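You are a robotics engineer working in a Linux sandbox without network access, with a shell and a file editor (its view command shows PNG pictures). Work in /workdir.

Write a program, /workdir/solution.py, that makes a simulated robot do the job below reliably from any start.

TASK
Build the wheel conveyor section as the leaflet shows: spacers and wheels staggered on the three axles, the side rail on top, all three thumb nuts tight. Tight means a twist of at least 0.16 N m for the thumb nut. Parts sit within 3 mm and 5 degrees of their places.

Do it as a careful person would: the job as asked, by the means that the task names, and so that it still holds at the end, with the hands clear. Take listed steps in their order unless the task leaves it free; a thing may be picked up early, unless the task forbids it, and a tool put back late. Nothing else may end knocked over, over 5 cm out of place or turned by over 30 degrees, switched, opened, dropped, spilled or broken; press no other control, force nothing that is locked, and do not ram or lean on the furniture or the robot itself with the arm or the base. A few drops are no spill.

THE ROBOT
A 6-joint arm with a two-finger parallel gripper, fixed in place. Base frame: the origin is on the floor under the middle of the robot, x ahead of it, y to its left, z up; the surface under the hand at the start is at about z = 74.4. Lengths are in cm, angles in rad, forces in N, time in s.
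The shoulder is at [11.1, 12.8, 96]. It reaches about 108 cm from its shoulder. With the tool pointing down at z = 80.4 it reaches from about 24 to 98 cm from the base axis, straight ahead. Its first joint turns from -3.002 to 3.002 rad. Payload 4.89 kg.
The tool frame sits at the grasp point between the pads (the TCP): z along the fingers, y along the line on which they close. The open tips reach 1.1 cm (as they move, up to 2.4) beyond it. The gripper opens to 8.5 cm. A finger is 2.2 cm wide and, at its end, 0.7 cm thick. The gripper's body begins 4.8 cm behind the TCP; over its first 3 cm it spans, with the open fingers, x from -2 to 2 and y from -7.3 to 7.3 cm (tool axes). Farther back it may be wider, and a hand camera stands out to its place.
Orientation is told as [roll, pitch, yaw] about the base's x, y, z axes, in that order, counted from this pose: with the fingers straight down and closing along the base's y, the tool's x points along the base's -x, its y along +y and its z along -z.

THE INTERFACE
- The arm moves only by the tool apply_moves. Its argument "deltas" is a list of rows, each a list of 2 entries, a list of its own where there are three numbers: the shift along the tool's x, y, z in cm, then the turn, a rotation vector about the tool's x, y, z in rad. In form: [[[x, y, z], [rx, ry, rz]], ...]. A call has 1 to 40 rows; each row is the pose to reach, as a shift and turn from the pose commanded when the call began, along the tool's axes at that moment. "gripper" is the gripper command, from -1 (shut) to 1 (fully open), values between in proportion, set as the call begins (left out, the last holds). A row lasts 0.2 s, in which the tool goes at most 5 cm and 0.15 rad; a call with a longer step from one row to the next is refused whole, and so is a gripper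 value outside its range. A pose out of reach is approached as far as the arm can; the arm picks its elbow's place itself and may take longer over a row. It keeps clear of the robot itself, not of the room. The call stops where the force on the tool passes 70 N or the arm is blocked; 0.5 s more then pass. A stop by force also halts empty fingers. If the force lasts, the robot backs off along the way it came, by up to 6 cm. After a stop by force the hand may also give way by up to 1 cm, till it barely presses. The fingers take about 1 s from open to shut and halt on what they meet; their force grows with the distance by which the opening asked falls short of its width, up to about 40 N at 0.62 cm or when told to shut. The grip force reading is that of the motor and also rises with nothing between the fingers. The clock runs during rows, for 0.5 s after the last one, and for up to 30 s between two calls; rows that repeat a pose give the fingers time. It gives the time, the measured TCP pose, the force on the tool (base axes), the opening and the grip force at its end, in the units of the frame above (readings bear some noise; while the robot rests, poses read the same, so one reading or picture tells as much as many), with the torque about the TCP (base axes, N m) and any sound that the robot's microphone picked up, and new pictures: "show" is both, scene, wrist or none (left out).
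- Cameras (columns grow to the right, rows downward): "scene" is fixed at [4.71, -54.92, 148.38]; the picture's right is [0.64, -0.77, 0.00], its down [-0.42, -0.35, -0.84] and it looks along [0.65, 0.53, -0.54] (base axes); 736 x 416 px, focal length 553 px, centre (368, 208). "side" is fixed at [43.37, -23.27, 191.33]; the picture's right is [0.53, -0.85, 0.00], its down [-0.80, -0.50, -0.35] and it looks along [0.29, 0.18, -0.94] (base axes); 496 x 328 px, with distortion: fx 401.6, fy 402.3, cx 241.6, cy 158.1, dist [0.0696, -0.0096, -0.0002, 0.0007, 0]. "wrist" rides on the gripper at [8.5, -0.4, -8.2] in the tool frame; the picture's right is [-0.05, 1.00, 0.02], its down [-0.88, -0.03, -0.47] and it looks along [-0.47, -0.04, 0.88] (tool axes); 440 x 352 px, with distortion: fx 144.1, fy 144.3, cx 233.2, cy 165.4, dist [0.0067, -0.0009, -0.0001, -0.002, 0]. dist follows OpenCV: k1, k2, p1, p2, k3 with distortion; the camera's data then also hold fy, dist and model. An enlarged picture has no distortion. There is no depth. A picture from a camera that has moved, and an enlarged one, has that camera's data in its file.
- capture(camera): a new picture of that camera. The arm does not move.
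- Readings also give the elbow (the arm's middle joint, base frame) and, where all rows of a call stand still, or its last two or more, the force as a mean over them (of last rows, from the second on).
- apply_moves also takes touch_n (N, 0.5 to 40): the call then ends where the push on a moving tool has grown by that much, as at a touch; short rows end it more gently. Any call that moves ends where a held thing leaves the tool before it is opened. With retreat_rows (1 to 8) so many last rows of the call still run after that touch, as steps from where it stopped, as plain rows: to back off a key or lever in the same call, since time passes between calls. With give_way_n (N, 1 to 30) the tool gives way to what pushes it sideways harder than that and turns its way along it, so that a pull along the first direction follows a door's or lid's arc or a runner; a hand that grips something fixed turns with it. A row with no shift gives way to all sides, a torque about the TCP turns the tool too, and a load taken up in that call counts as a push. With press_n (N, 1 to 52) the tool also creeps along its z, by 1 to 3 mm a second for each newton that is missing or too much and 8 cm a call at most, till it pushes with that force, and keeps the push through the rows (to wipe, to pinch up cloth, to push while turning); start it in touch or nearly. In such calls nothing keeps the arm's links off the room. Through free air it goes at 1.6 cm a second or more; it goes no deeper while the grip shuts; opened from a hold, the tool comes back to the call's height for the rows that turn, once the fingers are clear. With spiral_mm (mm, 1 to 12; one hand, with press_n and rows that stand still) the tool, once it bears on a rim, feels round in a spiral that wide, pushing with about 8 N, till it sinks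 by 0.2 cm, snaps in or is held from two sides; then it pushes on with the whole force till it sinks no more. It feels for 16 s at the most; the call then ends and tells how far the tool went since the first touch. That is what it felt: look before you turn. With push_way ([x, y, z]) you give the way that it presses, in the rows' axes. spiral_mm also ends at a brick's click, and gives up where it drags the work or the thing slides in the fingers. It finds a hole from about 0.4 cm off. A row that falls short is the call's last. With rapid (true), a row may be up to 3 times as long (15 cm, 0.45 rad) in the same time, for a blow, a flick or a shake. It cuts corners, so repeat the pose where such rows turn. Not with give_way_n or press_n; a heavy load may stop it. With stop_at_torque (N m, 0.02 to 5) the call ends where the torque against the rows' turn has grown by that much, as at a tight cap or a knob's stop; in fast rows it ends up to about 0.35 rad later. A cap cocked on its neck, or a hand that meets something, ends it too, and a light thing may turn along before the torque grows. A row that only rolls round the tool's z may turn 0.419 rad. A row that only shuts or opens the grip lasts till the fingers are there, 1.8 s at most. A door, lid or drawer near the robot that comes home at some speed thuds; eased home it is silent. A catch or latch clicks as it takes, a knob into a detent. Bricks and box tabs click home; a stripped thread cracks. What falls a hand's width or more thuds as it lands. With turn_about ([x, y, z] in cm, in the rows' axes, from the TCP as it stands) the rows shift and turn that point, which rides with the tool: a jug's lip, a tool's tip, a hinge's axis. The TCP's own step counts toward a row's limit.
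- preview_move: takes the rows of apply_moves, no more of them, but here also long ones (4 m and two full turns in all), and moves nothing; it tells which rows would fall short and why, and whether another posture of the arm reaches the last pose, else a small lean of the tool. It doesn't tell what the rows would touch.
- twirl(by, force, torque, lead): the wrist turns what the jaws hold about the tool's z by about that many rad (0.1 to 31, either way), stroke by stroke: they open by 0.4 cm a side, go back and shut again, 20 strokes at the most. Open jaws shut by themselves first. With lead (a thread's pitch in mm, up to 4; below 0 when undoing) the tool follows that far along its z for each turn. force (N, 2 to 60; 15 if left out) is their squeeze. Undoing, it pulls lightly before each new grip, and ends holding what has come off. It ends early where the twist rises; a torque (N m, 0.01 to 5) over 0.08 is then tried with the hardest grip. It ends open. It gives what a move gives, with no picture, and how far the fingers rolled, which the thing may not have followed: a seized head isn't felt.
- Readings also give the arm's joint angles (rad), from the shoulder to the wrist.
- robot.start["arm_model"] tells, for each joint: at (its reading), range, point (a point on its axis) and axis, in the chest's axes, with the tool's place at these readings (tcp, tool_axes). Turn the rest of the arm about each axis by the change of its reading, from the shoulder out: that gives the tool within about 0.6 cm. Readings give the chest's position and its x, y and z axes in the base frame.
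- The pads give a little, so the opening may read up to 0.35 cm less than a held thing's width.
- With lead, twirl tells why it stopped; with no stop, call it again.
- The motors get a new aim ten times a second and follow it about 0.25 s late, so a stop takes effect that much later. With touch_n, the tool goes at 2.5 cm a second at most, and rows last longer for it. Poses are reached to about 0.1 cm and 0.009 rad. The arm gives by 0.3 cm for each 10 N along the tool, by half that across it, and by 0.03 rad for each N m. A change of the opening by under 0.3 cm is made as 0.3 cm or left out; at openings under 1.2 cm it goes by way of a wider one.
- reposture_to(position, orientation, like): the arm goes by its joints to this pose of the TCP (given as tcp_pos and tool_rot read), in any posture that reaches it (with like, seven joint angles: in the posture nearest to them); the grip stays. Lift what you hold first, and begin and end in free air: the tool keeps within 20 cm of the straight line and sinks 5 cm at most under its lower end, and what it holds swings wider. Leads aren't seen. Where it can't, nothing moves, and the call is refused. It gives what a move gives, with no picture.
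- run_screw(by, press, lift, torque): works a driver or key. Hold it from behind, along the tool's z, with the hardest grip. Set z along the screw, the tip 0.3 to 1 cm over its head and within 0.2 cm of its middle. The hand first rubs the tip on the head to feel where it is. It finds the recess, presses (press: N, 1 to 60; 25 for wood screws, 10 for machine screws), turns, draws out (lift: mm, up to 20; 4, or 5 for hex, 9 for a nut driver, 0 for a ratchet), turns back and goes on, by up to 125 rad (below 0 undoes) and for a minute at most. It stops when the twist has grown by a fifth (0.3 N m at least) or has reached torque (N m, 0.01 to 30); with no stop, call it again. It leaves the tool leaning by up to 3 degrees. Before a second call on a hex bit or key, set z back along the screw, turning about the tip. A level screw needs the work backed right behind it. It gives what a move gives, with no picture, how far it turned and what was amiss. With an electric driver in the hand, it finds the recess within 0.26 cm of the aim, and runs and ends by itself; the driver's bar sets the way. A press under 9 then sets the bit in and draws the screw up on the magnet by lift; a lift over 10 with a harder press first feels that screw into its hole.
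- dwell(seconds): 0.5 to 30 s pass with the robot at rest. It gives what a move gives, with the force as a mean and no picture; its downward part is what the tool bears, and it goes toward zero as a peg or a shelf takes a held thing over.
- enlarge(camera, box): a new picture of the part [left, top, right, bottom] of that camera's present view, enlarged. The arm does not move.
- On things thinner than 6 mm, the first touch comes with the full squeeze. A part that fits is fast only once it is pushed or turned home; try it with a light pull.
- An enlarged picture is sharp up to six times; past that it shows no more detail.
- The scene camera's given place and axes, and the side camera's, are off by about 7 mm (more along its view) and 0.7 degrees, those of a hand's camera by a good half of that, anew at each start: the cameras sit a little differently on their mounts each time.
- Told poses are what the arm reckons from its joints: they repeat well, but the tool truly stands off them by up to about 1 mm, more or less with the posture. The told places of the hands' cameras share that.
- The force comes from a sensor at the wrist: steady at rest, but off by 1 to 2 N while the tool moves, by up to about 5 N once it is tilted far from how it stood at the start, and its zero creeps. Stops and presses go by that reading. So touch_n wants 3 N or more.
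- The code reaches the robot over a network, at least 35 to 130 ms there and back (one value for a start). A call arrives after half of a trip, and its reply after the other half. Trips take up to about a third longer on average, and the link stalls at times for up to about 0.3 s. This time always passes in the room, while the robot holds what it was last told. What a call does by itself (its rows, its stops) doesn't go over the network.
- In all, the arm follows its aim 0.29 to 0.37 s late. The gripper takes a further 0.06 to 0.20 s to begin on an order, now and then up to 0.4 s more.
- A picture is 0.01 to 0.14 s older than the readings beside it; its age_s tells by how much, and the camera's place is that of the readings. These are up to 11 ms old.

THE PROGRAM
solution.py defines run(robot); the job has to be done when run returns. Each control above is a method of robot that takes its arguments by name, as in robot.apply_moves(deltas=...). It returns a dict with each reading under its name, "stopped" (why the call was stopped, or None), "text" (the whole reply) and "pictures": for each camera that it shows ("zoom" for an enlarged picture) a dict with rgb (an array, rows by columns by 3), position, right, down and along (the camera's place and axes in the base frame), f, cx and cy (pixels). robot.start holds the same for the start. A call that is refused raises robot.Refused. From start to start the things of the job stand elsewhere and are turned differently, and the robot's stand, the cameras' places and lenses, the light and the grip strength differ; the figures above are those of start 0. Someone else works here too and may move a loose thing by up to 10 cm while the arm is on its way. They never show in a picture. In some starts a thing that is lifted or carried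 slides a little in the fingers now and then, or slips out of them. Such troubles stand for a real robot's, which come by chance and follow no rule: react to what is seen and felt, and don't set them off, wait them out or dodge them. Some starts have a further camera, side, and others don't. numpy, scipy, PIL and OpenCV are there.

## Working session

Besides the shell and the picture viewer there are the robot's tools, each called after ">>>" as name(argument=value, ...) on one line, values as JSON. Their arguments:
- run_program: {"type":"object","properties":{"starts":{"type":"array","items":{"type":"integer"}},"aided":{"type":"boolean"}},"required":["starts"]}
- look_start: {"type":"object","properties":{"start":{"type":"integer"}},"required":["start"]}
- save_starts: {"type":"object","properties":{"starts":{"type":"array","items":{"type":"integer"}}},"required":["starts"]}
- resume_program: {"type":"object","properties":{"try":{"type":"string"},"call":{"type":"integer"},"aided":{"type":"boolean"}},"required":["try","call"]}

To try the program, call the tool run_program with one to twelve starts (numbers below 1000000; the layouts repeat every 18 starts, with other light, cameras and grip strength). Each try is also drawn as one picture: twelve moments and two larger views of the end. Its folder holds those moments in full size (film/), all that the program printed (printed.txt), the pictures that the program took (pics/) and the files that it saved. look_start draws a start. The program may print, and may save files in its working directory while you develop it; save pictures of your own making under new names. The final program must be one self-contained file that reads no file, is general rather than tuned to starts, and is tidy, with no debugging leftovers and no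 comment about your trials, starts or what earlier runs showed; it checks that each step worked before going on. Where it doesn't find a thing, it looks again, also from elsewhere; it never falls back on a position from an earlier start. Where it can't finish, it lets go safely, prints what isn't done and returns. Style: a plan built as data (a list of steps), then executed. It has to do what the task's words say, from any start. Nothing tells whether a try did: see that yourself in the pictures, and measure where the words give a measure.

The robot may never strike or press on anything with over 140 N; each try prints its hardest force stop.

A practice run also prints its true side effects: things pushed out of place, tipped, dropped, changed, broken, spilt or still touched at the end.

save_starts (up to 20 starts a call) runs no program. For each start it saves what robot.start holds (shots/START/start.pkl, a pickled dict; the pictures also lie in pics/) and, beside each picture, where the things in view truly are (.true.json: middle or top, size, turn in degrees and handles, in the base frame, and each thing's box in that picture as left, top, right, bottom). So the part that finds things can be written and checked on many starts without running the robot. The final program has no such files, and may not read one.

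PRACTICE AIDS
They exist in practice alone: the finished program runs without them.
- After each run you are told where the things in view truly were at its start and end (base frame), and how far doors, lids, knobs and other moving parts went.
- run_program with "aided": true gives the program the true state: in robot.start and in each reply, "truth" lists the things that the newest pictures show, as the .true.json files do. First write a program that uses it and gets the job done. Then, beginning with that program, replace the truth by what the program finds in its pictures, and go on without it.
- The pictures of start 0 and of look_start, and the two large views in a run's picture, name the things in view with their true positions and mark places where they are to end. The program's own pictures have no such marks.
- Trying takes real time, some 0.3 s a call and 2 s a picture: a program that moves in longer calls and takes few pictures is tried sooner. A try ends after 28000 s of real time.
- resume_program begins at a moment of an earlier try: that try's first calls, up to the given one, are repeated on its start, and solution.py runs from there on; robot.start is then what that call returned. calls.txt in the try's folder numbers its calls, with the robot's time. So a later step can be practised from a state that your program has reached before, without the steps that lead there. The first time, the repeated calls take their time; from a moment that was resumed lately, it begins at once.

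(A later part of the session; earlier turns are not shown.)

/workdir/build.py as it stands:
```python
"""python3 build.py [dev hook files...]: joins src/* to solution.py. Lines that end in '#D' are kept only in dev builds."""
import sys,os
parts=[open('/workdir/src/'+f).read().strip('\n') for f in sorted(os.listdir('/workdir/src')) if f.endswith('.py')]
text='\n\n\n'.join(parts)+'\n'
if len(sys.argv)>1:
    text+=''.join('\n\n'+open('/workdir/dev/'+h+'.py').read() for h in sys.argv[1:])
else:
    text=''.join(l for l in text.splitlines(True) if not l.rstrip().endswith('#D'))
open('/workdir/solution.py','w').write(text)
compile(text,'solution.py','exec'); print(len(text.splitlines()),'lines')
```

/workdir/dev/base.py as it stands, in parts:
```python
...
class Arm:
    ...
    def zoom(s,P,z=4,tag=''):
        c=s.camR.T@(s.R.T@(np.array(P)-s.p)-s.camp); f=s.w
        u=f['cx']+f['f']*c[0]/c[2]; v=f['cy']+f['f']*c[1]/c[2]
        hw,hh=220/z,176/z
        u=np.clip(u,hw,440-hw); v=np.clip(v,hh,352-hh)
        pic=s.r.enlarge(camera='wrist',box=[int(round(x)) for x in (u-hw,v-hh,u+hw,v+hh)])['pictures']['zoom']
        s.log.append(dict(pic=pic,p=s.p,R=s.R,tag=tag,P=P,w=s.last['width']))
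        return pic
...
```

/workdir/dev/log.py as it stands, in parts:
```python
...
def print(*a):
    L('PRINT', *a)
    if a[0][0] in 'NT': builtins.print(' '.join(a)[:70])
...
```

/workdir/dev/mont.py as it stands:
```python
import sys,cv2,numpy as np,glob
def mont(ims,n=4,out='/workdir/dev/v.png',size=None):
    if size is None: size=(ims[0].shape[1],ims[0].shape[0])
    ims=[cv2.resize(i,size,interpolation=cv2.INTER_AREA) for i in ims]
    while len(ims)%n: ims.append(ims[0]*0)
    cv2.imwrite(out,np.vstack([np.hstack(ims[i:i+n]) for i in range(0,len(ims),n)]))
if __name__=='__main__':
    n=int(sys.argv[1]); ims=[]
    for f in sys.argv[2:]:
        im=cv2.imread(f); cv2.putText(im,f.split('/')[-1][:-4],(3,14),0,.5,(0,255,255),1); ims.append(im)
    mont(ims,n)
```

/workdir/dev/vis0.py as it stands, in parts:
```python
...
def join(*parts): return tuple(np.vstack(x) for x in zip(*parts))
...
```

>>> run_program(starts=[112,113,114,115,116,117,118,119,120,121,122,129])

```text
start 112: the program ran to its end; ended at 1359 s after 538 calls; force stops 0; side effects: none; picture: runs/026_start112/film.png
truly, at the start (base frame, cm): short spacer middle [39.0, 6.3, 74.3], turned 48.0 degrees; skate wheel middle [39.2, -17.3, 74.4], turned -173.0 degrees; long spacer middle [48.7, -25.3, 75.5], turned 108.0 degrees; skate wheel middle [48.1, 17.3, 74.4], turned 59.0 degrees; long spacer middle [44.6, 4.4, 75.5], turned -159.0 degrees; long spacer middle [66.4, -19.8, 75.5], turned 25.0 degrees; skate wheel middle [53.5, -20.3, 74.4], turned -42.0 degrees; long spacer middle [69.3, 0.4, 75.5], turned 62.0 degrees; skate wheel middle [58.1, -24.6, 74.4], turned 74.0 degrees; short spacer middle [48.8, 29.7, 74.3], turned 163.0 degrees; short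 spacer middle [30.1, 10.7, 74.3], turned 37.0 degrees; skate wheel middle [60.7, -47.4, 74.4], turned -92.0 degrees; long spacer middle [49.8, 3.8, 75.5], turned -132.0 degrees; skate wheel middle [70.6, 34.5, 74.4], turned 5.0 degrees; long spacer middle [52.8, -35.7, 75.5], turned 95.0 degrees; side rail middle [62.3, 36.3, 74.2], turned -94.0 degrees
truly, at the end (base frame, cm): short spacer middle [56.0, 11.4, 77.3], turned 49.0 degrees; skate wheel middle [56.1, -3.5, 84.0], turned -177.0 degrees; long spacer middle [56.1, -3.5, 86.7], turned 110.0 degrees; skate wheel middle [56.1, -3.5, 78.7], turned 59.0 degrees; long spacer middle [56.1, -3.5, 81.4], turned -145.0 degrees; long spacer middle [56.0, 11.5, 81.4], turned 19.0 degrees; skate wheel middle [56.1, 4.0, 81.1], turned -43.0 degrees; long spacer middle [56.0, 3.9, 83.7], turned 69.0 degrees; skate wheel middle [56.0, 11.4, 78.7], turned 76.0 degrees; short spacer middle [56.1, -3.5, 77.3], turned 155.0 degrees; short spacer middle [56.0, 4.0, 87.8], turned 23.0 degrees; skate wheel middle [56.0, 11.4, 84.0], turned -91.0 degrees; long spacer middle [56.1, 4.0, 78.4], turned -123.0 degrees; skate wheel middle [56.1, 4.0, 86.4], turned 6.0 degrees; long spacer middle [56.0, 11.5, 86.7], turned 96.0 degrees; side rail middle [56.1, 4.0, 89.1], turned -90.0 degrees
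The conveyor section is built and its thumb nuts are tight.

start 113: the program ran to its end; ended at 1412 s after 667 calls; force stops 0; side effects: none; picture: runs/026_start113/film.png
truly, at the start (base frame, cm): short spacer middle [62.1, -6.0, 74.4], turned -67.0 degrees; skate wheel middle [45.7, -17.8, 74.5], turned 69.0 degrees; long spacer middle [72.6, -38.4, 75.5], turned -56.0 degrees; skate wheel middle [62.9, -1.1, 74.5], turned -26.0 degrees; long spacer middle [62.8, -52.5, 75.5], turned 172.0 degrees; long spacer middle [62.4, -48.2, 75.5], turned 175.0 degrees; skate wheel middle [59.5, -31.2, 74.5], turned -47.0 degrees; long spacer middle [75.8, -16.0, 75.5], turned -5.0 degrees; skate wheel middle [78.4, -7.6, 74.5], turned 165.0 degrees; short spacer middle [70.2, -66.4, 74.4], turned -169.0 degrees; short spacer middle [54.4, 27.2, 74.4], turned 58.0 degrees; skate wheel middle [54.1, -14.2, 74.5], turned -73.0 degrees; long spacer middle [75.3, -31.8, 75.5], turned 153.0 degrees; skate wheel middle [55.6, 17.6, 74.5], turned -36.0 degrees; long spacer middle [76.5, -24.2, 75.5], turned 125.0 degrees; side rail middle [89.0, 11.1, 74.3], turned -66.0 degrees
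truly, at the end (base frame, cm): short spacer middle [68.7, -23.7, 77.2], turned 23.0 degrees; skate wheel middle [69.6, -16.5, 86.1], turned 68.0 degrees; long spacer middle [70.4, -9.3, 81.3], turned -61.0 degrees; skate wheel middle [69.5, -16.5, 81.0], turned -23.0 degrees; long spacer middle [70.3, -9.3, 86.4], turned 170.0 degrees; long spacer middle [68.7, -23.8, 86.4], turned -116.0 degrees; skate wheel middle [70.4, -9.3, 78.7], turned -52.0 degrees; long spacer middle [69.6, -16.5, 78.4], turned 37.0 degrees; skate wheel middle [68.7, -23.8, 78.7], turned -176.0 degrees; short spacer middle [69.5, -16.5, 87.6], turned -161.0 degrees; short spacer middle [70.3, -9.3, 77.2], turned 74.0 degrees; skate wheel middle [68.7, -23.8, 83.8], turned -56.0 degrees; long spacer middle [69.6, -16.6, 83.6], turned 164.0 degrees; skate wheel middle [70.3, -9.3, 83.8], turned -37.0 degrees; long spacer middle [68.7, -23.8, 81.3], turned -70.0 degrees; side rail middle [69.5, -16.6, 88.8], turned 83.0 degrees
put a short spacer on the middle axle (layer 5): the short spacer doesn't lie as it seemed to
set a thumb nut on the right axle: stopped in row 6: the held thing left the tool
The conveyor section is built and its thumb nuts are tight.

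start 114: the program ran to its end; ended at 1259 s after 562 calls; force stops 0; side effects: none; picture: runs/026_start114/film.png
truly, at the start (base frame, cm): short spacer middle [62.8, -35.4, 75.3], turned 176.0 degrees; skate wheel middle [91.7, 7.1, 75.4], turned -67.0 degrees; long spacer middle [68.4, -10.8, 76.5], turned -155.0 degrees; skate wheel middle [90.5, -19.5, 75.4], turned 166.0 degrees; long spacer middle [87.5, -15.3, 76.5], turned 176.0 degrees; long spacer middle [87.8, -5.3, 76.5], turned 86.0 degrees; skate wheel middle [57.7, 12.7, 75.4], turned -135.0 degrees; long spacer middle [67.1, -25.2, 76.5], turned 151.0 degrees; skate wheel middle [65.0, 14.9, 75.4], turned -64.0 degrees; short spacer middle [81.4, -38.5, 75.3], turned 134.0 degrees; short spacer middle [63.0, -8.1, 75.3], turned -175.0 degrees; skate wheel middle [84.1, 11.6, 75.4], turned 87.0 degrees; long spacer middle [57.3, -29.5, 76.5], turned 161.0 degrees; skate wheel middle [87.3, 20.6, 75.4], turned 119.0 degrees; long spacer middle [90.3, -27.7, 76.5], turned -60.0 degrees; side rail middle [76.5, 36.7, 75.2], turned 12.0 degrees
truly, at the end (base frame, cm): short spacer middle [77.0, 14.6, 78.2], turned -171.0 degrees; skate wheel middle [77.7, 0.3, 84.7], turned -69.0 degrees; long spacer middle [77.7, 0.3, 82.1], turned -151.0 degrees; skate wheel middle [76.9, 14.7, 84.7], turned 121.0 degrees; long spacer middle [77.4, 7.5, 84.4], turned -144.0 degrees; long spacer middle [77.4, 7.5, 79.3], turned 80.0 degrees; skate wheel middle [77.4, 7.5, 87.0], turned -133.0 degrees; long spacer middle [77.0, 14.7, 82.1], turned 165.0 degrees; skate wheel middle [77.0, 14.6, 79.6], turned -65.0 degrees; short spacer middle [77.3, 7.5, 88.4], turned 131.0 degrees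; short spacer middle [77.7, 0.2, 78.2], turned -178.0 degrees; skate wheel middle [77.7, 0.3, 79.6], turned 85.0 degrees; long spacer middle [77.0, 14.6, 87.2], turned 160.0 degrees; skate wheel middle [77.4, 7.4, 81.9], turned 121.0 degrees; long spacer middle [77.7, 0.2, 87.2], turned -65.0 degrees; side rail middle [77.3, 7.4, 89.6], turned 93.0 degrees
The conveyor section is built and its thumb nuts are tight.

start 115: the program ran to its end; ended at 1311 s after 561 calls; force stops 0; side effects: none; picture: runs/026_start115/film.png
truly, at the start (base frame, cm): short spacer middle [44.8, -28.4, 73.7], turned -152.0 degrees; skate wheel middle [42.9, 3.9, 73.8], turned -126.0 degrees; long spacer middle [68.4, -16.4, 74.8], turned -137.0 degrees; skate wheel middle [57.2, -37.1, 73.8], turned 116.0 degrees; long spacer middle [56.4, -47.7, 74.8], turned -134.0 degrees; long spacer middle [70.1, -33.8, 74.8], turned 12.0 degrees; skate wheel middle [56.3, 23.5, 73.8], turned 55.0 degrees; long spacer middle [48.5, -33.5, 74.8], turned -61.0 degrees; skate wheel middle [42.3, 20.3, 73.8], turned 59.0 degrees; short spacer middle [43.7, -48.9, 73.7], turned 31.0 degrees; short spacer middle [65.0, -20.9, 73.7], turned -18.0 degrees; skate wheel middle [66.5, -5.3, 73.8], turned 49.0 degrees; long spacer middle [69.1, -45.5, 74.8], turned 161.0 degrees; skate wheel middle [57.4, 32.8, 73.8], turned 177.0 degrees; long spacer middle [72.9, -19.2, 74.8], turned -166.0 degrees; side rail middle [66.6, 15.7, 73.6], turned -67.0 degrees
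truly, at the end (base frame, cm): short spacer middle [57.9, -1.4, 76.5], turned -138.0 degrees; skate wheel middle [58.1, -8.5, 80.2], turned -127.0 degrees; long spacer middle [58.1, -8.6, 77.7], turned -118.0 degrees; skate wheel middle [57.9, -1.4, 77.9], turned 114.0 degrees; long spacer middle [58.0, -1.4, 85.6], turned -134.0 degrees; long spacer middle [58.0, -1.4, 80.5], turned 22.0 degrees; skate wheel middle [58.2, -15.8, 83.0], turned 44.0 degrees; long spacer middle [58.1, -8.6, 82.8], turned -76.0 degrees; skate wheel middle [58.0, -8.6, 85.3], turned 59.0 degrees; short spacer middle [58.1, -8.6, 86.7], turned -44.0 degrees; short spacer middle [58.1, -15.8, 76.5], turned -19.0 degrees; skate wheel middle [58.1, -15.8, 77.9], turned -145.0 degrees; long spacer middle [58.2, -15.8, 85.6], turned 158.0 degrees; skate wheel middle [57.9, -1.4, 83.0], turned 176.0 degrees; long spacer middle [58.2, -15.8, 80.5], turned -144.0 degrees; side rail middle [58.0, -8.6, 88.0], turned 91.0 degrees
put a wheel on the right axle (layer 4): the fingers didn't close on the wheel
The conveyor section is built and its thumb nuts are tight.

start 116: the program ran to its end; ended at 1556 s after 622 calls; force stops 0; side effects: none; picture: runs/026_start116/film.png
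truly, at the start (base frame, cm): short spacer middle [62.6, 67.7, 74.9], turned 160.0 degrees; skate wheel middle [5.2, 76.2, 75.0], turned -48.0 degrees; long spacer middle [46.9, 69.5, 76.2], turned 158.0 degrees; skate wheel middle [-42.0, 60.3, 75.0], turned 86.0 degrees; long spacer middle [31.4, 64.2, 76.2], turned 16.0 degrees; long spacer middle [23.2, 39.8, 76.2], turned -133.0 degrees; skate wheel middle [-19.9, 51.9, 75.0], turned 120.0 degrees; long spacer middle [47.8, 44.0, 76.2], turned 88.0 degrees; skate wheel middle [60.1, 42.8, 75.0], turned 74.0 degrees; short spacer middle [12.1, 68.5, 74.9], turned 100.0 degrees; short spacer middle [55.5, 57.0, 74.9], turned -143.0 degrees; skate wheel middle [22.7, 73.9, 75.0], turned -160.0 degrees; long spacer middle [33.2, 74.3, 76.2], turned -116.0 degrees; skate wheel middle [40.6, 67.5, 75.0], turned 180.0 degrees; long spacer middle [36.0, 59.1, 76.2], turned -98.0 degrees; side rail middle [-22.3, 69.4, 74.8], turned -6.0 degrees
truly, at the end (base frame, cm): short spacer middle [12.4, 59.7, 89.8], turned 162.0 degrees; skate wheel middle [12.4, 59.6, 82.4], turned -47.0 degrees; long spacer middle [4.1, 59.0, 82.7], turned 164.0 degrees; skate wheel middle [4.3, 59.0, 85.6], turned 84.0 degrees; long spacer middle [12.4, 59.7, 79.5], turned 66.0 degrees; long spacer middle [12.4, 59.6, 85.3], turned -134.0 degrees; skate wheel middle [20.6, 60.3, 85.6], turned 120.0 degrees; long spacer middle [20.6, 60.3, 88.5], turned 57.0 degrees; skate wheel middle [12.4, 59.7, 88.2], turned 74.0 degrees; short spacer middle [20.6, 60.4, 78.2], turned -107.0 degrees; short spacer middle [4.1, 59.0, 78.2], turned -147.0 degrees; skate wheel middle [20.5, 60.3, 79.8], turned -163.0 degrees; long spacer middle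 [20.6, 60.4, 82.7], turned -108.0 degrees; skate wheel middle [4.2, 59.0, 79.8], turned -134.0 degrees; long spacer middle [4.1, 59.0, 88.5], turned 72.0 degrees; side rail middle [12.3, 59.7, 91.2], turned 5.0 degrees
put a long spacer on the right axle (layer 3): stopped in row 8: the held thing left the tool
put a long spacer on the right axle (layer 5): stopped in row 10: the held thing left the tool
The conveyor section is built and its thumb nuts are tight.

start 117: the program ran to its end; ended at 1332 s after 562 calls; force stops 0; side effects: none; picture: runs/026_start117/film.png
truly, at the start (base frame, cm): short spacer middle [44.4, 44.7, 73.7], turned 35.0 degrees; skate wheel middle [34.5, 70.4, 73.8], turned -161.0 degrees; long spacer middle [75.6, 39.7, 74.9], turned -13.0 degrees; skate wheel middle [45.3, 32.8, 73.8], turned -59.0 degrees; long spacer middle [61.0, 5.5, 74.9], turned -108.0 degrees; long spacer middle [74.2, 3.8, 74.9], turned 155.0 degrees; skate wheel middle [55.2, 11.0, 73.8], turned -138.0 degrees; long spacer middle [61.8, 45.5, 74.9], turned 43.0 degrees; skate wheel middle [58.9, 50.3, 73.8], turned -168.0 degrees; short spacer middle [55.2, 33.6, 73.7], turned -30.0 degrees; short spacer middle [59.8, 30.0, 73.7], turned 148.0 degrees; skate wheel middle [84.1, 32.8, 73.8], turned -149.0 degrees; long spacer middle [81.6, 7.0, 74.9], turned -176.0 degrees; skate wheel middle [44.7, 84.0, 73.8], turned 21.0 degrees; long spacer middle [71.9, 21.6, 74.9], turned -65.0 degrees; side rail middle [42.1, 70.7, 73.6], turned -51.0 degrees
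truly, at the end (base frame, cm): short spacer middle [55.7, 43.7, 87.5], turned 34.0 degrees; skate wheel middle [60.8, 38.0, 83.6], turned -159.0 degrees; long spacer middle [60.7, 38.0, 80.9], turned -23.0 degrees; skate wheel middle [55.7, 43.6, 80.6], turned -62.0 degrees; long spacer middle [50.5, 49.4, 80.9], turned -111.0 degrees; long spacer middle [60.7, 37.9, 86.3], turned 154.0 degrees; skate wheel middle [55.7, 43.7, 86.0], turned -138.0 degrees; long spacer middle [55.7, 43.6, 77.9], turned 43.0 degrees; skate wheel middle [60.7, 37.9, 78.2], turned -168.0 degrees; short spacer middle [50.6, 49.4, 76.7], turned -22.0 degrees; short spacer middle [60.7, 38.0, 76.7], turned 164.0 degrees; skate wheel middle [50.6, 49.4, 78.2], turned -151.0 degrees; long spacer middle [50.6, 49.3, 86.3], turned -175.0 degrees; skate wheel middle [50.6, 49.4, 83.6], turned 25.0 degrees; long spacer middle [55.6, 43.7, 83.3], turned -37.0 degrees; side rail middle [55.7, 43.7, 88.8], turned -48.0 degrees
The conveyor section is built and its thumb nuts are tight.

start 118: the program ran to its end; ended at 1474 s after 636 calls; force stops 0; side effects: none; picture: runs/026_start118/film.png
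truly, at the start (base frame, cm): short spacer middle [29.5, 54.9, 74.8], turned 22.0 degrees; skate wheel middle [42.0, 6.5, 74.9], turned 142.0 degrees; long spacer middle [66.3, 10.4, 76.0], turned 55.0 degrees; skate wheel middle [73.5, 58.9, 74.9], turned 13.0 degrees; long spacer middle [58.1, -13.1, 76.0], turned 53.0 degrees; long spacer middle [65.2, 3.4, 76.0], turned 67.0 degrees; skate wheel middle [57.3, 4.7, 74.9], turned -44.0 degrees; long spacer middle [67.6, 24.2, 76.0], turned -82.0 degrees; skate wheel middle [72.8, 7.7, 74.9], turned -140.0 degrees; short spacer middle [59.5, -1.4, 74.8], turned 88.0 degrees; short spacer middle [45.7, 28.9, 74.8], turned -130.0 degrees; skate wheel middle [64.6, 38.0, 74.9], turned -68.0 degrees; long spacer middle [64.1, -8.0, 76.0], turned 162.0 degrees; skate wheel middle [47.9, 77.8, 74.9], turned 53.0 degrees; long spacer middle [71.1, 33.3, 76.0], turned -131.0 degrees; side rail middle [61.9, 59.9, 74.7], turned -92.0 degrees
truly, at the end (base frame, cm): short spacer middle [55.5, 27.5, 88.0], turned 24.0 degrees; skate wheel middle [55.3, 34.8, 79.1], turned 137.0 degrees; long spacer middle [55.6, 27.4, 78.8], turned 24.0 degrees; skate wheel middle [55.6, 27.5, 86.6], turned 14.0 degrees; long spacer middle [55.3, 34.8, 86.9], turned 55.0 degrees; long spacer middle [55.3, 34.7, 81.7], turned 84.0 degrees; skate wheel middle [55.5, 27.4, 81.4], turned 1.0 degrees; long spacer middle [55.9, 20.1, 81.7], turned -28.0 degrees; skate wheel middle [55.8, 20.2, 84.3], turned -137.0 degrees; short spacer middle [55.3, 34.7, 77.7], turned 44.0 degrees; short spacer middle [55.8, 20.1, 77.7], turned -138.0 degrees; skate wheel middle [55.8, 20.1, 79.1], turned -51.0 degrees; long spacer middle [55.8, 20.2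, 86.9], turned 157.0 degrees; skate wheel middle [55.3, 34.7, 84.3], turned 51.0 degrees; long spacer middle [55.6, 27.4, 84.0], turned -129.0 degrees; side rail middle [55.6, 27.4, 89.3], turned -88.0 degrees
put a short spacer on the left axle (layer 1): the short spacer didn't go onto the axle
The conveyor section is built and its thumb nuts are tight.

start 119: the program ran to its end; ended at 1441 s after 600 calls; force stops 0; side effects: none; picture: runs/026_start119/film.png
truly, at the start (base frame, cm): short spacer middle [39.0, -43.8, 73.9], turned -53.0 degrees; skate wheel middle [42.4, -77.6, 74.0], turned 159.0 degrees; long spacer middle [27.9, -74.0, 75.1], turned 153.0 degrees; skate wheel middle [36.7, -39.0, 74.0], turned -128.0 degrees; long spacer middle [16.3, -56.1, 75.1], turned 114.0 degrees; long spacer middle [53.5, -71.1, 75.1], turned -122.0 degrees; skate wheel middle [21.8, -87.7, 74.0], turned -60.0 degrees; long spacer middle [0.0, -65.5, 75.1], turned -115.0 degrees; skate wheel middle [53.6, -64.9, 74.0], turned 22.0 degrees; short spacer middle [41.5, -72.2, 73.9], turned -47.0 degrees; short spacer middle [9.6, -67.5, 73.9], turned -154.0 degrees; skate wheel middle [74.3, -14.9, 74.0], turned -162.0 degrees; long spacer middle [37.9, -54.8, 75.1], turned -5.0 degrees; skate wheel middle [58.8, -36.8, 74.0], turned -76.0 degrees; long spacer middle [10.9, -71.6, 75.1], turned 71.0 degrees; side rail middle [64.6, -51.2, 73.8], turned -118.0 degrees
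truly, at the end (base frame, cm): short spacer middle [50.4, -50.8, 77.0], turned -22.0 degrees; skate wheel middle [50.5, -50.8, 78.6], turned 158.0 degrees; long spacer middle [39.5, -62.5, 81.4], turned 93.0 degrees; skate wheel middle [39.4, -62.5, 84.3], turned -124.0 degrees; long spacer middle [50.4, -50.8, 81.4], turned 120.0 degrees; long spacer middle [44.9, -56.7, 84.0], turned -119.0 degrees; skate wheel middle [44.9, -56.7, 86.8], turned -90.0 degrees; long spacer middle [50.4, -50.8, 87.1], turned -113.0 degrees; skate wheel middle [39.4, -62.5, 78.6], turned 84.0 degrees; short spacer middle [39.5, -62.5, 77.0], turned -43.0 degrees; short spacer middle [44.9, -56.6, 88.4], turned -155.0 degrees; skate wheel middle [50.4, -50.8, 84.3], turned -162.0 degrees; long spacer middle [45.0, -56.7, 78.3], turned 1.0 degrees; skate wheel middle [44.9, -56.7, 81.1], turned -29.0 degrees; long spacer middle [39.5, -62.5, 87.1], turned 69.0 degrees; side rail middle [44.9, -56.6, 89.7], turned 47.0 degrees
The conveyor section is built and its thumb nuts are tight.

start 120: the program ran to its end; ended at 1302 s after 583 calls; force stops 0; side effects: none; picture: runs/026_start120/film.png
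truly, at the start (base frame, cm): short spacer middle [73.5, 40.9, 75.1], turned -78.0 degrees; skate wheel middle [55.5, 48.9, 75.2], turned 112.0 degrees; long spacer middle [48.9, 56.0, 76.2], turned -104.0 degrees; skate wheel middle [41.1, 61.3, 75.2], turned 147.0 degrees; long spacer middle [49.9, 48.0, 76.2], turned 177.0 degrees; long spacer middle [58.2, 12.5, 76.2], turned 9.0 degrees; skate wheel middle [56.6, 7.9, 75.2], turned -41.0 degrees; long spacer middle [67.1, 56.0, 76.2], turned -40.0 degrees; skate wheel middle [31.6, 41.1, 75.2], turned 25.0 degrees; short spacer middle [54.6, 20.1, 75.1], turned 59.0 degrees; short spacer middle [79.1, 15.8, 75.1], turned 85.0 degrees; skate wheel middle [7.3, 60.6, 75.2], turned 51.0 degrees; long spacer middle [68.1, 0.4, 76.2], turned -143.0 degrees; skate wheel middle [66.5, 25.0, 75.2], turned -22.0 degrees; long spacer middle [71.6, 9.5, 76.2], turned 45.0 degrees; side rail middle [25.9, 73.2, 75.0], turned -87.0 degrees
truly, at the end (base frame, cm): short spacer middle [40.2, 47.9, 77.9], turned -74.0 degrees; skate wheel middle [51.4, 39.1, 79.3], turned 66.0 degrees; long spacer middle [51.4, 39.1, 81.8], turned -121.0 degrees; skate wheel middle [40.2, 48.0, 79.3], turned 149.0 degrees; long spacer middle [45.8, 43.5, 79.0], turned -142.0 degrees; long spacer middle [40.2, 47.9, 81.8], turned -6.0 degrees; skate wheel middle [45.8, 43.5, 86.6], turned -41.0 degrees; long spacer middle [45.9, 43.5, 84.1], turned -41.0 degrees; skate wheel middle [45.8, 43.5, 81.5], turned 26.0 degrees; short spacer middle [45.8, 43.5, 88.0], turned 81.0 degrees; skate wheel middle [40.2, 48.0, 84.3], turned 50.0 degrees; long spacer middle [40.2, 48.0, 86.9], turned -146.0 degrees; skate wheel middle [51.4, 39.1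, 84.3], turned -24.0 degrees; long spacer middle [51.4, 39.1, 86.9], turned 44.0 degrees; side rail middle [45.8, 43.5, 89.2], turned -38.0 degrees; thumb nut middle [40.2, 47.9, 90.8], turned -55.0 degrees
The conveyor section is built and its thumb nuts are tight.

start 121: the program ran to its end; ended at 1453 s after 606 calls; force stops 0; side effects: none; picture: runs/026_start121/film.png
truly, at the start (base frame, cm): short spacer middle [62.3, 59.5, 75.4], turned 82.0 degrees; skate wheel middle [18.7, 74.2, 75.5], turned -136.0 degrees; long spacer middle [52.2, 30.3, 76.7], turned -70.0 degrees; skate wheel middle [47.8, 38.1, 75.5], turned -137.0 degrees; long spacer middle [76.2, 48.7, 76.7], turned 75.0 degrees; long spacer middle [66.7, 42.6, 76.7], turned 101.0 degrees; skate wheel middle [30.8, 78.6, 75.5], turned -121.0 degrees; long spacer middle [73.5, 7.8, 76.7], turned -34.0 degrees; skate wheel middle [57.9, 63.2, 75.5], turned 41.0 degrees; short spacer middle [70.6, 42.6, 75.4], turned -110.0 degrees; short spacer middle [88.1, 32.3, 75.4], turned -43.0 degrees; skate wheel middle [34.6, 43.2, 75.5], turned -155.0 degrees; long spacer middle [70.6, 37.5, 76.7], turned 64.0 degrees; skate wheel middle [40.0, 26.2, 75.5], turned -48.0 degrees; long spacer middle [68.2, 14.5, 76.7], turned -60.0 degrees; side rail middle [44.0, 75.7, 75.3], turned 142.0 degrees
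truly, at the end (base frame, cm): short spacer middle [45.6, 55.9, 78.6], turned 103.0 degrees; skate wheel middle [45.5, 55.9, 86.0], turned -128.0 degrees; long spacer middle [56.2, 43.5, 83.1], turned -77.0 degrees; skate wheel middle [56.1, 43.5, 80.2], turned -167.0 degrees; long spacer middle [45.6, 55.9, 83.1], turned 67.0 degrees; long spacer middle [50.9, 49.7, 79.9], turned 115.0 degrees; skate wheel middle [50.8, 49.7, 88.6], turned -122.0 degrees; long spacer middle [45.6, 55.9, 88.9], turned -30.0 degrees; skate wheel middle [50.9, 49.7, 82.8], turned 71.0 degrees; short spacer middle [56.2, 43.5, 78.6], turned -100.0 degrees; short spacer middle [50.8, 49.7, 90.2], turned -42.0 degrees; skate wheel middle [45.5, 55.8, 80.2], turned -162.0 degrees; long spacer middle [50.8, 49.7, 85.7], turned 63.0 degrees; skate wheel middle [56.1, 43.5, 86.0], turned -49.0 degrees; long spacer middle [56.1, 43.5, 88.9], turned -61.0 degrees; side rail middle [50.8, 49.8, 91.6], turned -49.0 degrees
put a short spacer on the left axle (layer 1): the fingers didn't close on the short spacer
put a wheel on the left axle (layer 2): stopped in row 9: the held thing left the tool
The conveyor section is built and its thumb nuts are tight.

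start 122: the program ran to its end; ended at 1545 s after 642 calls; force stops 0; side effects: none; picture: runs/026_start122/film.png
truly, at the start (base frame, cm): short spacer middle [51.5, 7.7, 75.2], turned -104.0 degrees; skate wheel middle [38.9, 21.4, 75.3], turned 116.0 degrees; long spacer middle [46.6, 27.1, 76.4], turned 124.0 degrees; skate wheel middle [53.5, 18.0, 75.3], turned 5.0 degrees; long spacer middle [44.1, 6.6, 76.4], turned 173.0 degrees; long spacer middle [78.2, -2.0, 76.4], turned 50.0 degrees; skate wheel middle [22.9, 59.3, 75.3], turned 143.0 degrees; long spacer middle [75.4, 37.8, 76.4], turned 14.0 degrees; skate wheel middle [20.0, 48.3, 75.3], turned -113.0 degrees; short spacer middle [68.9, 28.4, 75.2], turned 147.0 degrees; short spacer middle [59.0, 5.0, 75.2], turned 112.0 degrees; skate wheel middle [17.7, 65.1, 75.3], turned -6.0 degrees; long spacer middle [82.9, 29.8, 76.4], turned -11.0 degrees; skate wheel middle [49.1, -8.2, 75.3], turned 99.0 degrees; long spacer middle [72.3, 20.4, 76.4], turned -101.0 degrees; side rail middle [37.4, 62.9, 75.1], turned -19.0 degrees
truly, at the end (base frame, cm): short spacer middle [44.1, 39.9, 78.3], turned -143.0 degrees; skate wheel middle [49.5, 34.0, 82.5], turned 120.0 degrees; long spacer middle [49.5, 33.9, 79.6], turned 104.0 degrees; skate wheel middle [55.1, 28.0, 79.9], turned 2.0 degrees; long spacer middle [44.0, 40.0, 82.8], turned -175.0 degrees; long spacer middle [44.0, 39.9, 88.6], turned 53.0 degrees; skate wheel middle [55.0, 28.0, 85.7], turned 96.0 degrees; long spacer middle [49.6, 34.0, 85.4], turned 28.0 degrees; skate wheel middle [44.1, 39.9, 79.9], turned -112.0 degrees; short spacer middle [55.0, 28.0, 78.3], turned 167.0 degrees; short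 spacer middle [49.5, 33.9, 89.8], turned 109.0 degrees; skate wheel middle [49.6, 34.0, 88.3], turned -4.0 degrees; long spacer middle [55.0, 28.0, 88.5], turned -13.0 degrees; skate wheel middle [44.1, 39.9, 85.7], turned 99.0 degrees; long spacer middle [55.0, 28.0, 82.8], turned -110.0 degrees; side rail middle [49.6, 34.0, 91.2], turned 133.0 degrees
set a thumb nut on the right axle: the fingers didn't close on the thumb nut
The conveyor section is built and its thumb nuts are tight.

start 129: the program ran to its end; ended at 1455 s after 707 calls; force stops 0; side effects: none; picture: runs/026_start129/film.png
truly, at the start (base frame, cm): short spacer middle [64.6, -50.0, 74.4], turned -137.0 degrees; skate wheel middle [94.5, -39.7, 74.5], turned 112.0 degrees; long spacer middle [43.4, -19.3, 75.6], turned -5.0 degrees; skate wheel middle [62.3, 35.1, 74.5], turned 164.0 degrees; long spacer middle [69.1, -40.8, 75.6], turned 76.0 degrees; long spacer middle [60.8, -50.5, 75.6], turned 176.0 degrees; skate wheel middle [60.7, -68.3, 74.5], turned 65.0 degrees; long spacer middle [79.0, -51.5, 75.6], turned 124.0 degrees; skate wheel middle [61.0, -2.0, 74.5], turned 40.0 degrees; short spacer middle [52.4, -9.6, 74.4], turned -117.0 degrees; short spacer middle [63.3, -22.6, 74.4], turned -25.0 degrees; skate wheel middle [52.1, -36.4, 74.5], turned 38.0 degrees; long spacer middle [48.4, -33.7, 75.6], turned 28.0 degrees; skate wheel middle [58.1, 20.4, 74.5], turned -167.0 degrees; long spacer middle [74.7, -45.4, 75.6], turned 125.0 degrees; side rail middle [67.5, 4.7, 74.3], turned 176.0 degrees
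truly, at the end (base frame, cm): short spacer middle [70.9, -16.7, 87.4], turned -136.0 degrees; skate wheel middle [71.7, -9.6, 78.7], turned 142.0 degrees; long spacer middle [71.6, -9.6, 86.3], turned -5.0 degrees; skate wheel middle [71.7, -9.6, 83.7], turned 163.0 degrees; long spacer middle [70.9, -16.7, 78.4], turned 72.0 degrees; long spacer middle [71.6, -9.6, 81.2], turned 157.0 degrees; skate wheel middle [70.9, -16.8, 86.0], turned 65.0 degrees; long spacer middle [70.1, -23.8, 86.3], turned 125.0 degrees; skate wheel middle [70.1, -23.8, 78.7], turned -5.0 degrees; short spacer middle [71.6, -9.6, 77.2], turned -125.0 degrees; short spacer middle [70.1, -23.8, 77.2], turned -33.0 degrees; skate wheel middle [70.9, -16.7, 80.9], turned 53.0 degrees; long spacer middle [70.9, -16.8, 83.5], turned 2.0 degrees; skate wheel middle [70.1, -23.8, 83.7], turned -169.0 degrees; long spacer middle [70.1, -23.8, 81.2], turned 124.0 degrees; side rail middle [70.9, -16.7, 88.6], turned -96.0 degrees
The conveyor section is built and its thumb nuts are tight.
```

```bash
cd /workdir/dev && cat > ends.py <<'EOF'
import sys,glob,cv2,numpy as np
from mont import mont
ims=[]
for d in sorted(glob.glob('/workdir/runs/%s_start*'%sys.argv[1])):
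    im=cv2.imread(sorted(glob.glob(d+'/pics/*zoom.png'))[-2]); im=np.clip(im*(200/np.percentile(im,97)),0,255).astype(np.uint8)
    cv2.putText(im,d.split('start')[-1],(5,25),0,.8,(0,255,255),2); ims.append(im)
mont(ims,4,size=(385,308))
EOF
python3 ends.py 026; for s in 118 129 122 113; do echo -n "$s: "; awk '{print $4}' ../runs/026_start$s/calls.txt | uniq -c | awk '$2=="apply_moves" && $1>8 {printf "%s ",$1}'; echo; done
```

```text
118: 19 81 15 19 
129: 15 17 16 16 14 
122: 15 14 14 16 15 16 14 18 19 20 
113: 14 18 16 16 16 15 15 9 17 16 20 16 10 9 
```

View /workdir/dev/v.png

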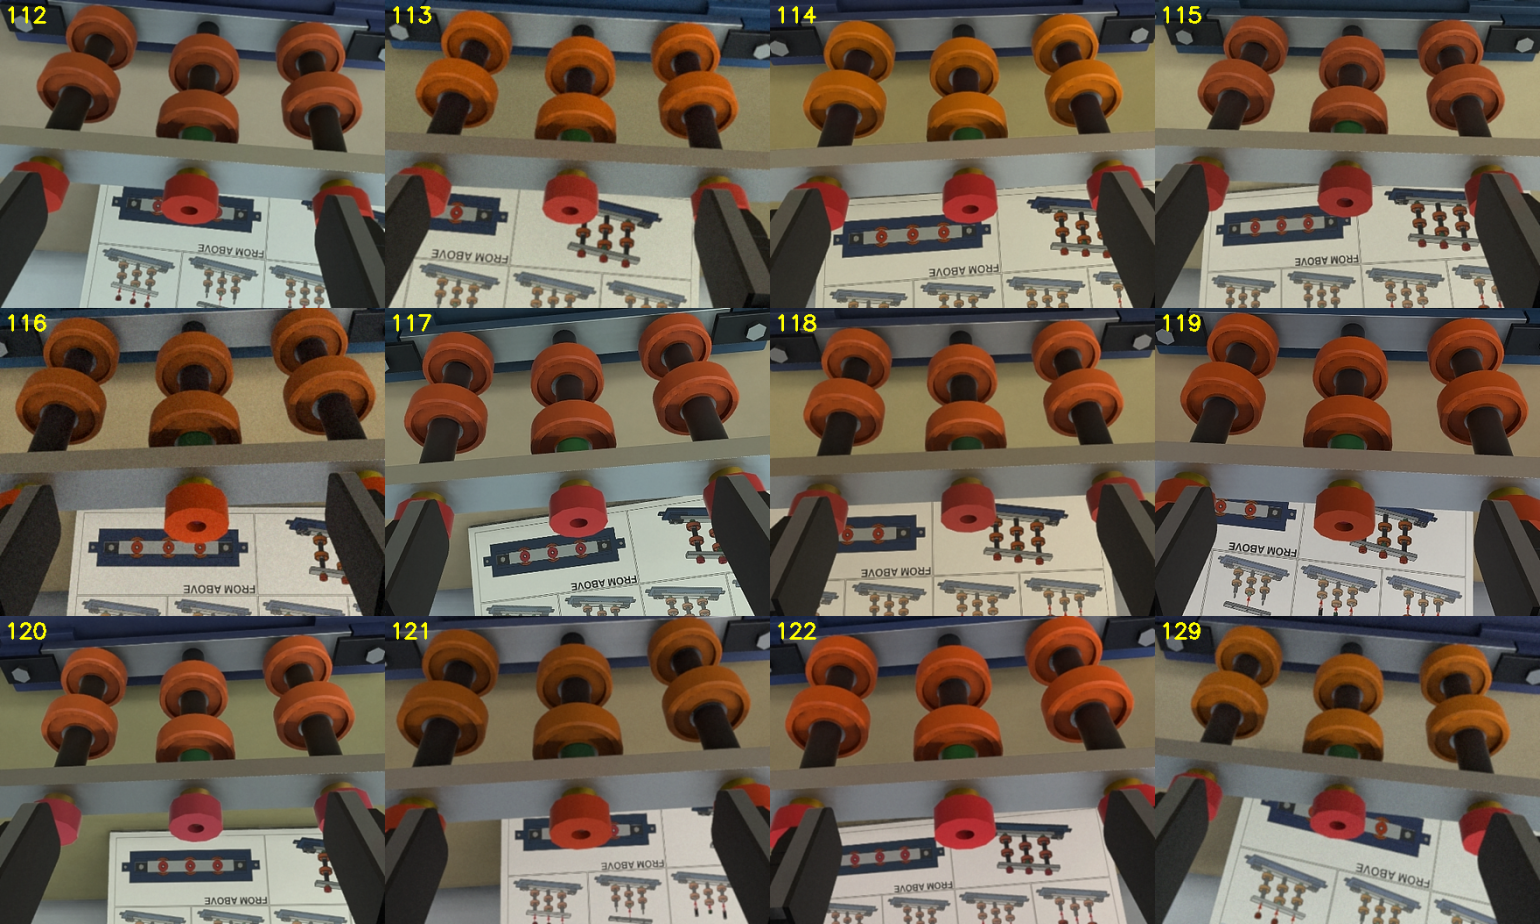

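```bash
cd /workdir/dev && awk '{print $4}' ../runs/026_start129/calls.txt | uniq -c | awk '{printf "%s%s ",substr($2,1,1),$1}' | cut -c1-900; echo; cat > t31.py <<'EOF'
import glob,os,sys
fs=sorted(glob.glob('/workdir/runs/026_start118/pics/*zoom.png')); ns=[int(os.path.basename(f)[:3]) for f in fs]
i=max(range(len(ns)-1),key=lambda i:ns[i+1]-ns[i])
print(' '.join(fs[i-2:i+6]))
EOF
python3 mont.py 4 $(python3 t31.py)
```

```text
c1 a1 e1 a1 e1 a8 e1 a1 e5 a1 e6 a1 e4 a1 e4 a1 e6 a1 e3 a1 e5 a1 e4 a1 e5 a1 e3 a1 e2 a1 e3 a1 e2 a1 e3 a1 e3 a1 e4 a1 e1 a2 e11 a2 e9 a2 e9 a2 e9 a3 e9 a2 e9 a3 e9 a2 e9 a2 e9 a2 e9 a2 e9 a2 e9 a2 e9 a2 e1 a1 e1 a1 e1 a1 e1 a2 e1 a1 e1 a1 e1 a1 e1 a2 e1 a1 e1 a4 e1 a6 e1 a2 e1 a1 e1 a4 e1 a6 e1 a2 e1 a1 e1 a4 e1 a8 e1 a2 e1 a1 e1 a4 e1 a6 e1 a2 e1 a1 e1 a4 e1 a15 e1 a2 e1 a1 e1 a4 e1 a8 e1 a2 e1 a1 e1 a4 e1 a17 e1 a2 e1 a1 e1 a4 e1 a7 e1 a2 e1 a1 e1 a4 e1 a8 e1 a2 e1 a1 e1 a4 e1 a16 e1 a2 e1 a1 e1 a4 e1 a6 e1 a2 e1 a1 e1 a4 e1 a6 e1 a2 e1 a1 e1 a4 e1 a16 e1 a2 e1 a1 e1 a4 e1 a8 e1 a2 e1 a1 e1 a4 e1 a14 e1 a2 e1 a1 e1 a4 e1 a6 e1 a2 e1 a1 e1 a4 e1 a6 e1 a3 t1 a3 e1 a3 t1 a6 e1 a2 e1 a1 e1 a4 e1 a7 e1 a3 t1 a3 e1 a3 t1 a8 e1 a2 e1 a1 e1 a4 e1 a5 e1 a3 t1 a3 e1 a3 t1 a6 e1 a2 e1 a1 e1 a1 e1 a2 
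```

View /workdir/dev/v.png

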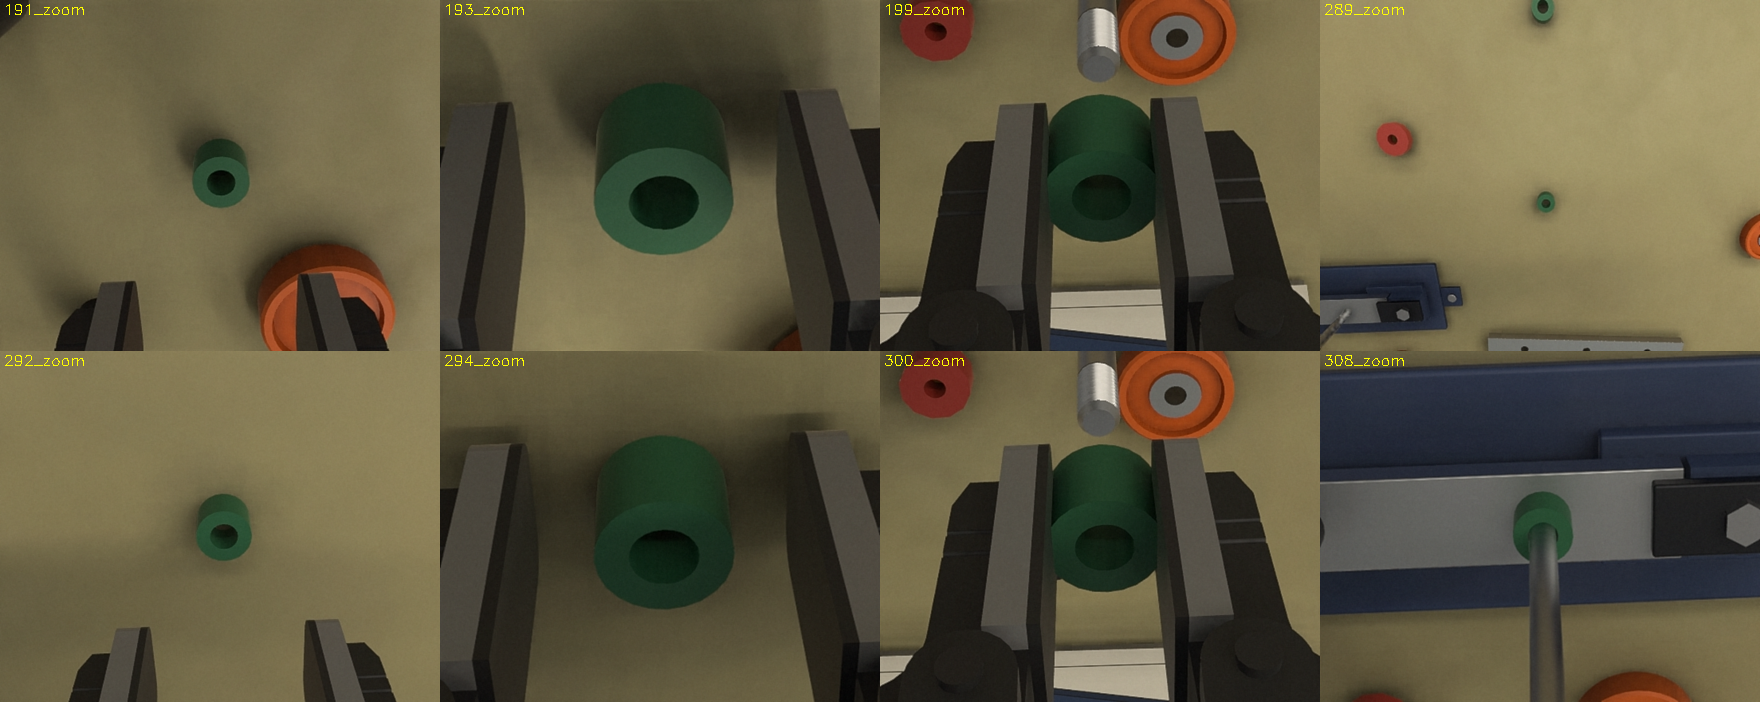

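```bash
cd /workdir/dev && cat > t32.py <<'EOF'
from rp import *
import json,rp
rp.L=lambda *a:None
fs=sorted(glob.glob('/workdir/runs/026_start129/pics/*zoom.png'))
ims=[]
for f in fs[68:79]+fs[187:196]:
    im=cv2.imread(f); cv2.putText(im,os.path.basename(f)[:3],(5,25),0,.8,(0,255,255),2); ims.append(im)
mont(ims,5,size=(352,282))
EOF
python3 t32.py; cd .. && python3 build.py log x_setup
```

```text
1896 lines
```

View /workdir/dev/v.png

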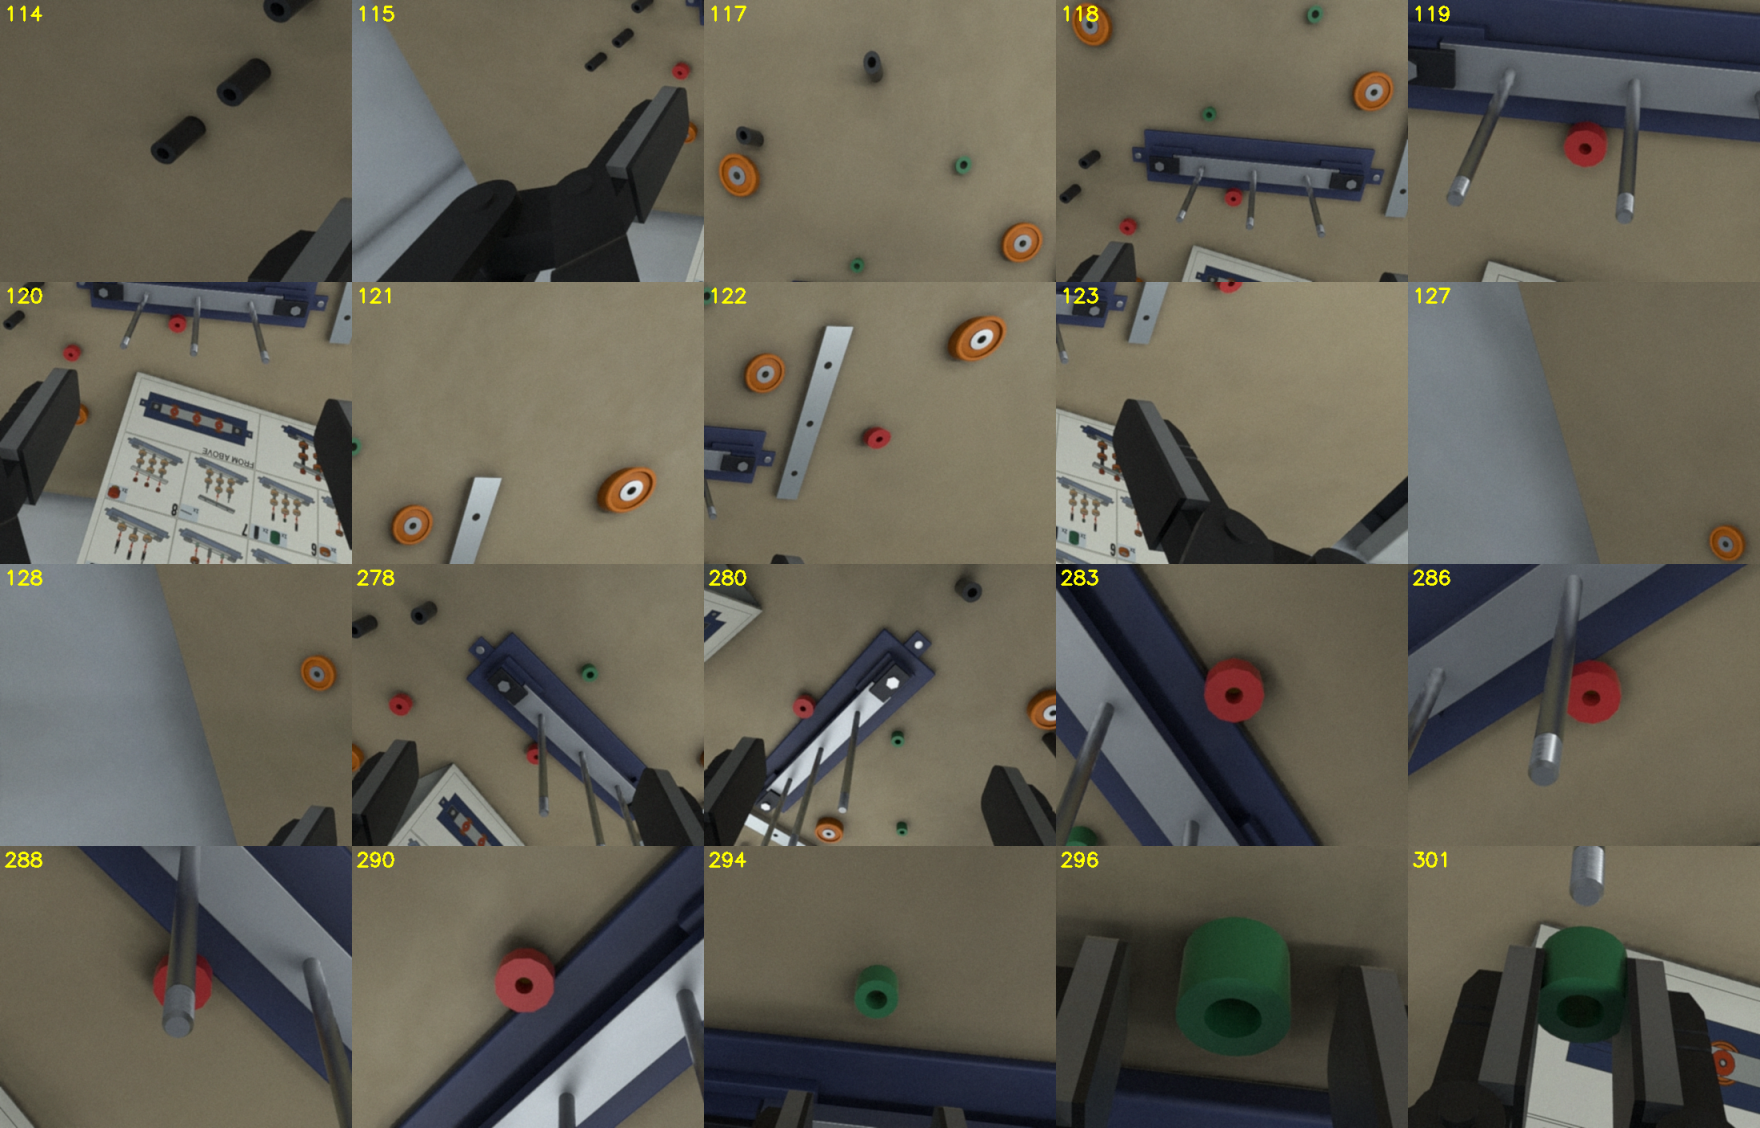

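>>> run_program(starts=[129])

```text
start 129: the program ran to its end; ended at 334 s after 286 calls; force stops 0; side effects: none; picture: runs/027_start129/film.png
truly, at the start (base frame, cm): short spacer middle [64.6, -50.0, 74.4], turned -137.0 degrees; skate wheel middle [94.5, -39.7, 74.5], turned 112.0 degrees; long spacer middle [43.4, -19.3, 75.6], turned -5.0 degrees; skate wheel middle [62.3, 35.1, 74.5], turned 164.0 degrees; long spacer middle [69.1, -40.8, 75.6], turned 76.0 degrees; long spacer middle [60.8, -50.5, 75.6], turned 176.0 degrees; skate wheel middle [60.7, -68.3, 74.5], turned 65.0 degrees; long spacer middle [79.0, -51.5, 75.6], turned 124.0 degrees; skate wheel middle [61.0, -2.0, 74.5], turned 40.0 degrees; short spacer middle [52.4, -9.6, 74.4], turned -117.0 degrees; short spacer middle [63.3, -22.6, 74.4], turned -25.0 degrees; skate wheel middle [52.1, -36.4, 74.5], turned 38.0 degrees; long spacer middle [48.4, -33.7, 75.6], turned 28.0 degrees; skate wheel middle [58.1, 20.4, 74.5], turned -167.0 degrees; long spacer middle [74.7, -45.4, 75.6], turned 125.0 degrees; side rail middle [67.5, 4.7, 74.3], turned 176.0 degrees
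truly, at the end (base frame, cm): short spacer middle [64.6, -50.0, 74.4], turned -137.0 degrees; skate wheel middle [94.5, -39.7, 74.5], turned 112.0 degrees; long spacer middle [43.4, -19.3, 75.6], turned -5.0 degrees; skate wheel middle [62.3, 35.1, 74.5], turned 164.0 degrees; long spacer middle [69.1, -40.8, 75.6], turned 76.0 degrees; long spacer middle [60.8, -50.5, 75.6], turned 176.0 degrees; skate wheel middle [60.7, -68.3, 74.5], turned 65.0 degrees; long spacer middle [79.0, -51.5, 75.6], turned 124.0 degrees; skate wheel middle [61.0, -2.0, 74.5], turned 40.0 degrees; short spacer middle [52.4, -9.6, 74.4], turned -117.0 degrees; short spacer middle [70.1, -23.9, 77.3], turned -36.0 degrees; skate wheel middle [52.1, -36.4, 74.5], turned 38.0 degrees; long spacer middle [48.4, -33.7, 75.6], turned 28.0 degrees; skate wheel middle [58.1, 20.4, 74.5], turned -167.0 degrees; long spacer middle [74.7, -45.4, 75.6], turned 125.0 degrees; side rail middle [67.5, 4.7, 74.3], turned 176.0 degrees
The conveyor section is built and its thumb nuts are tight.
```

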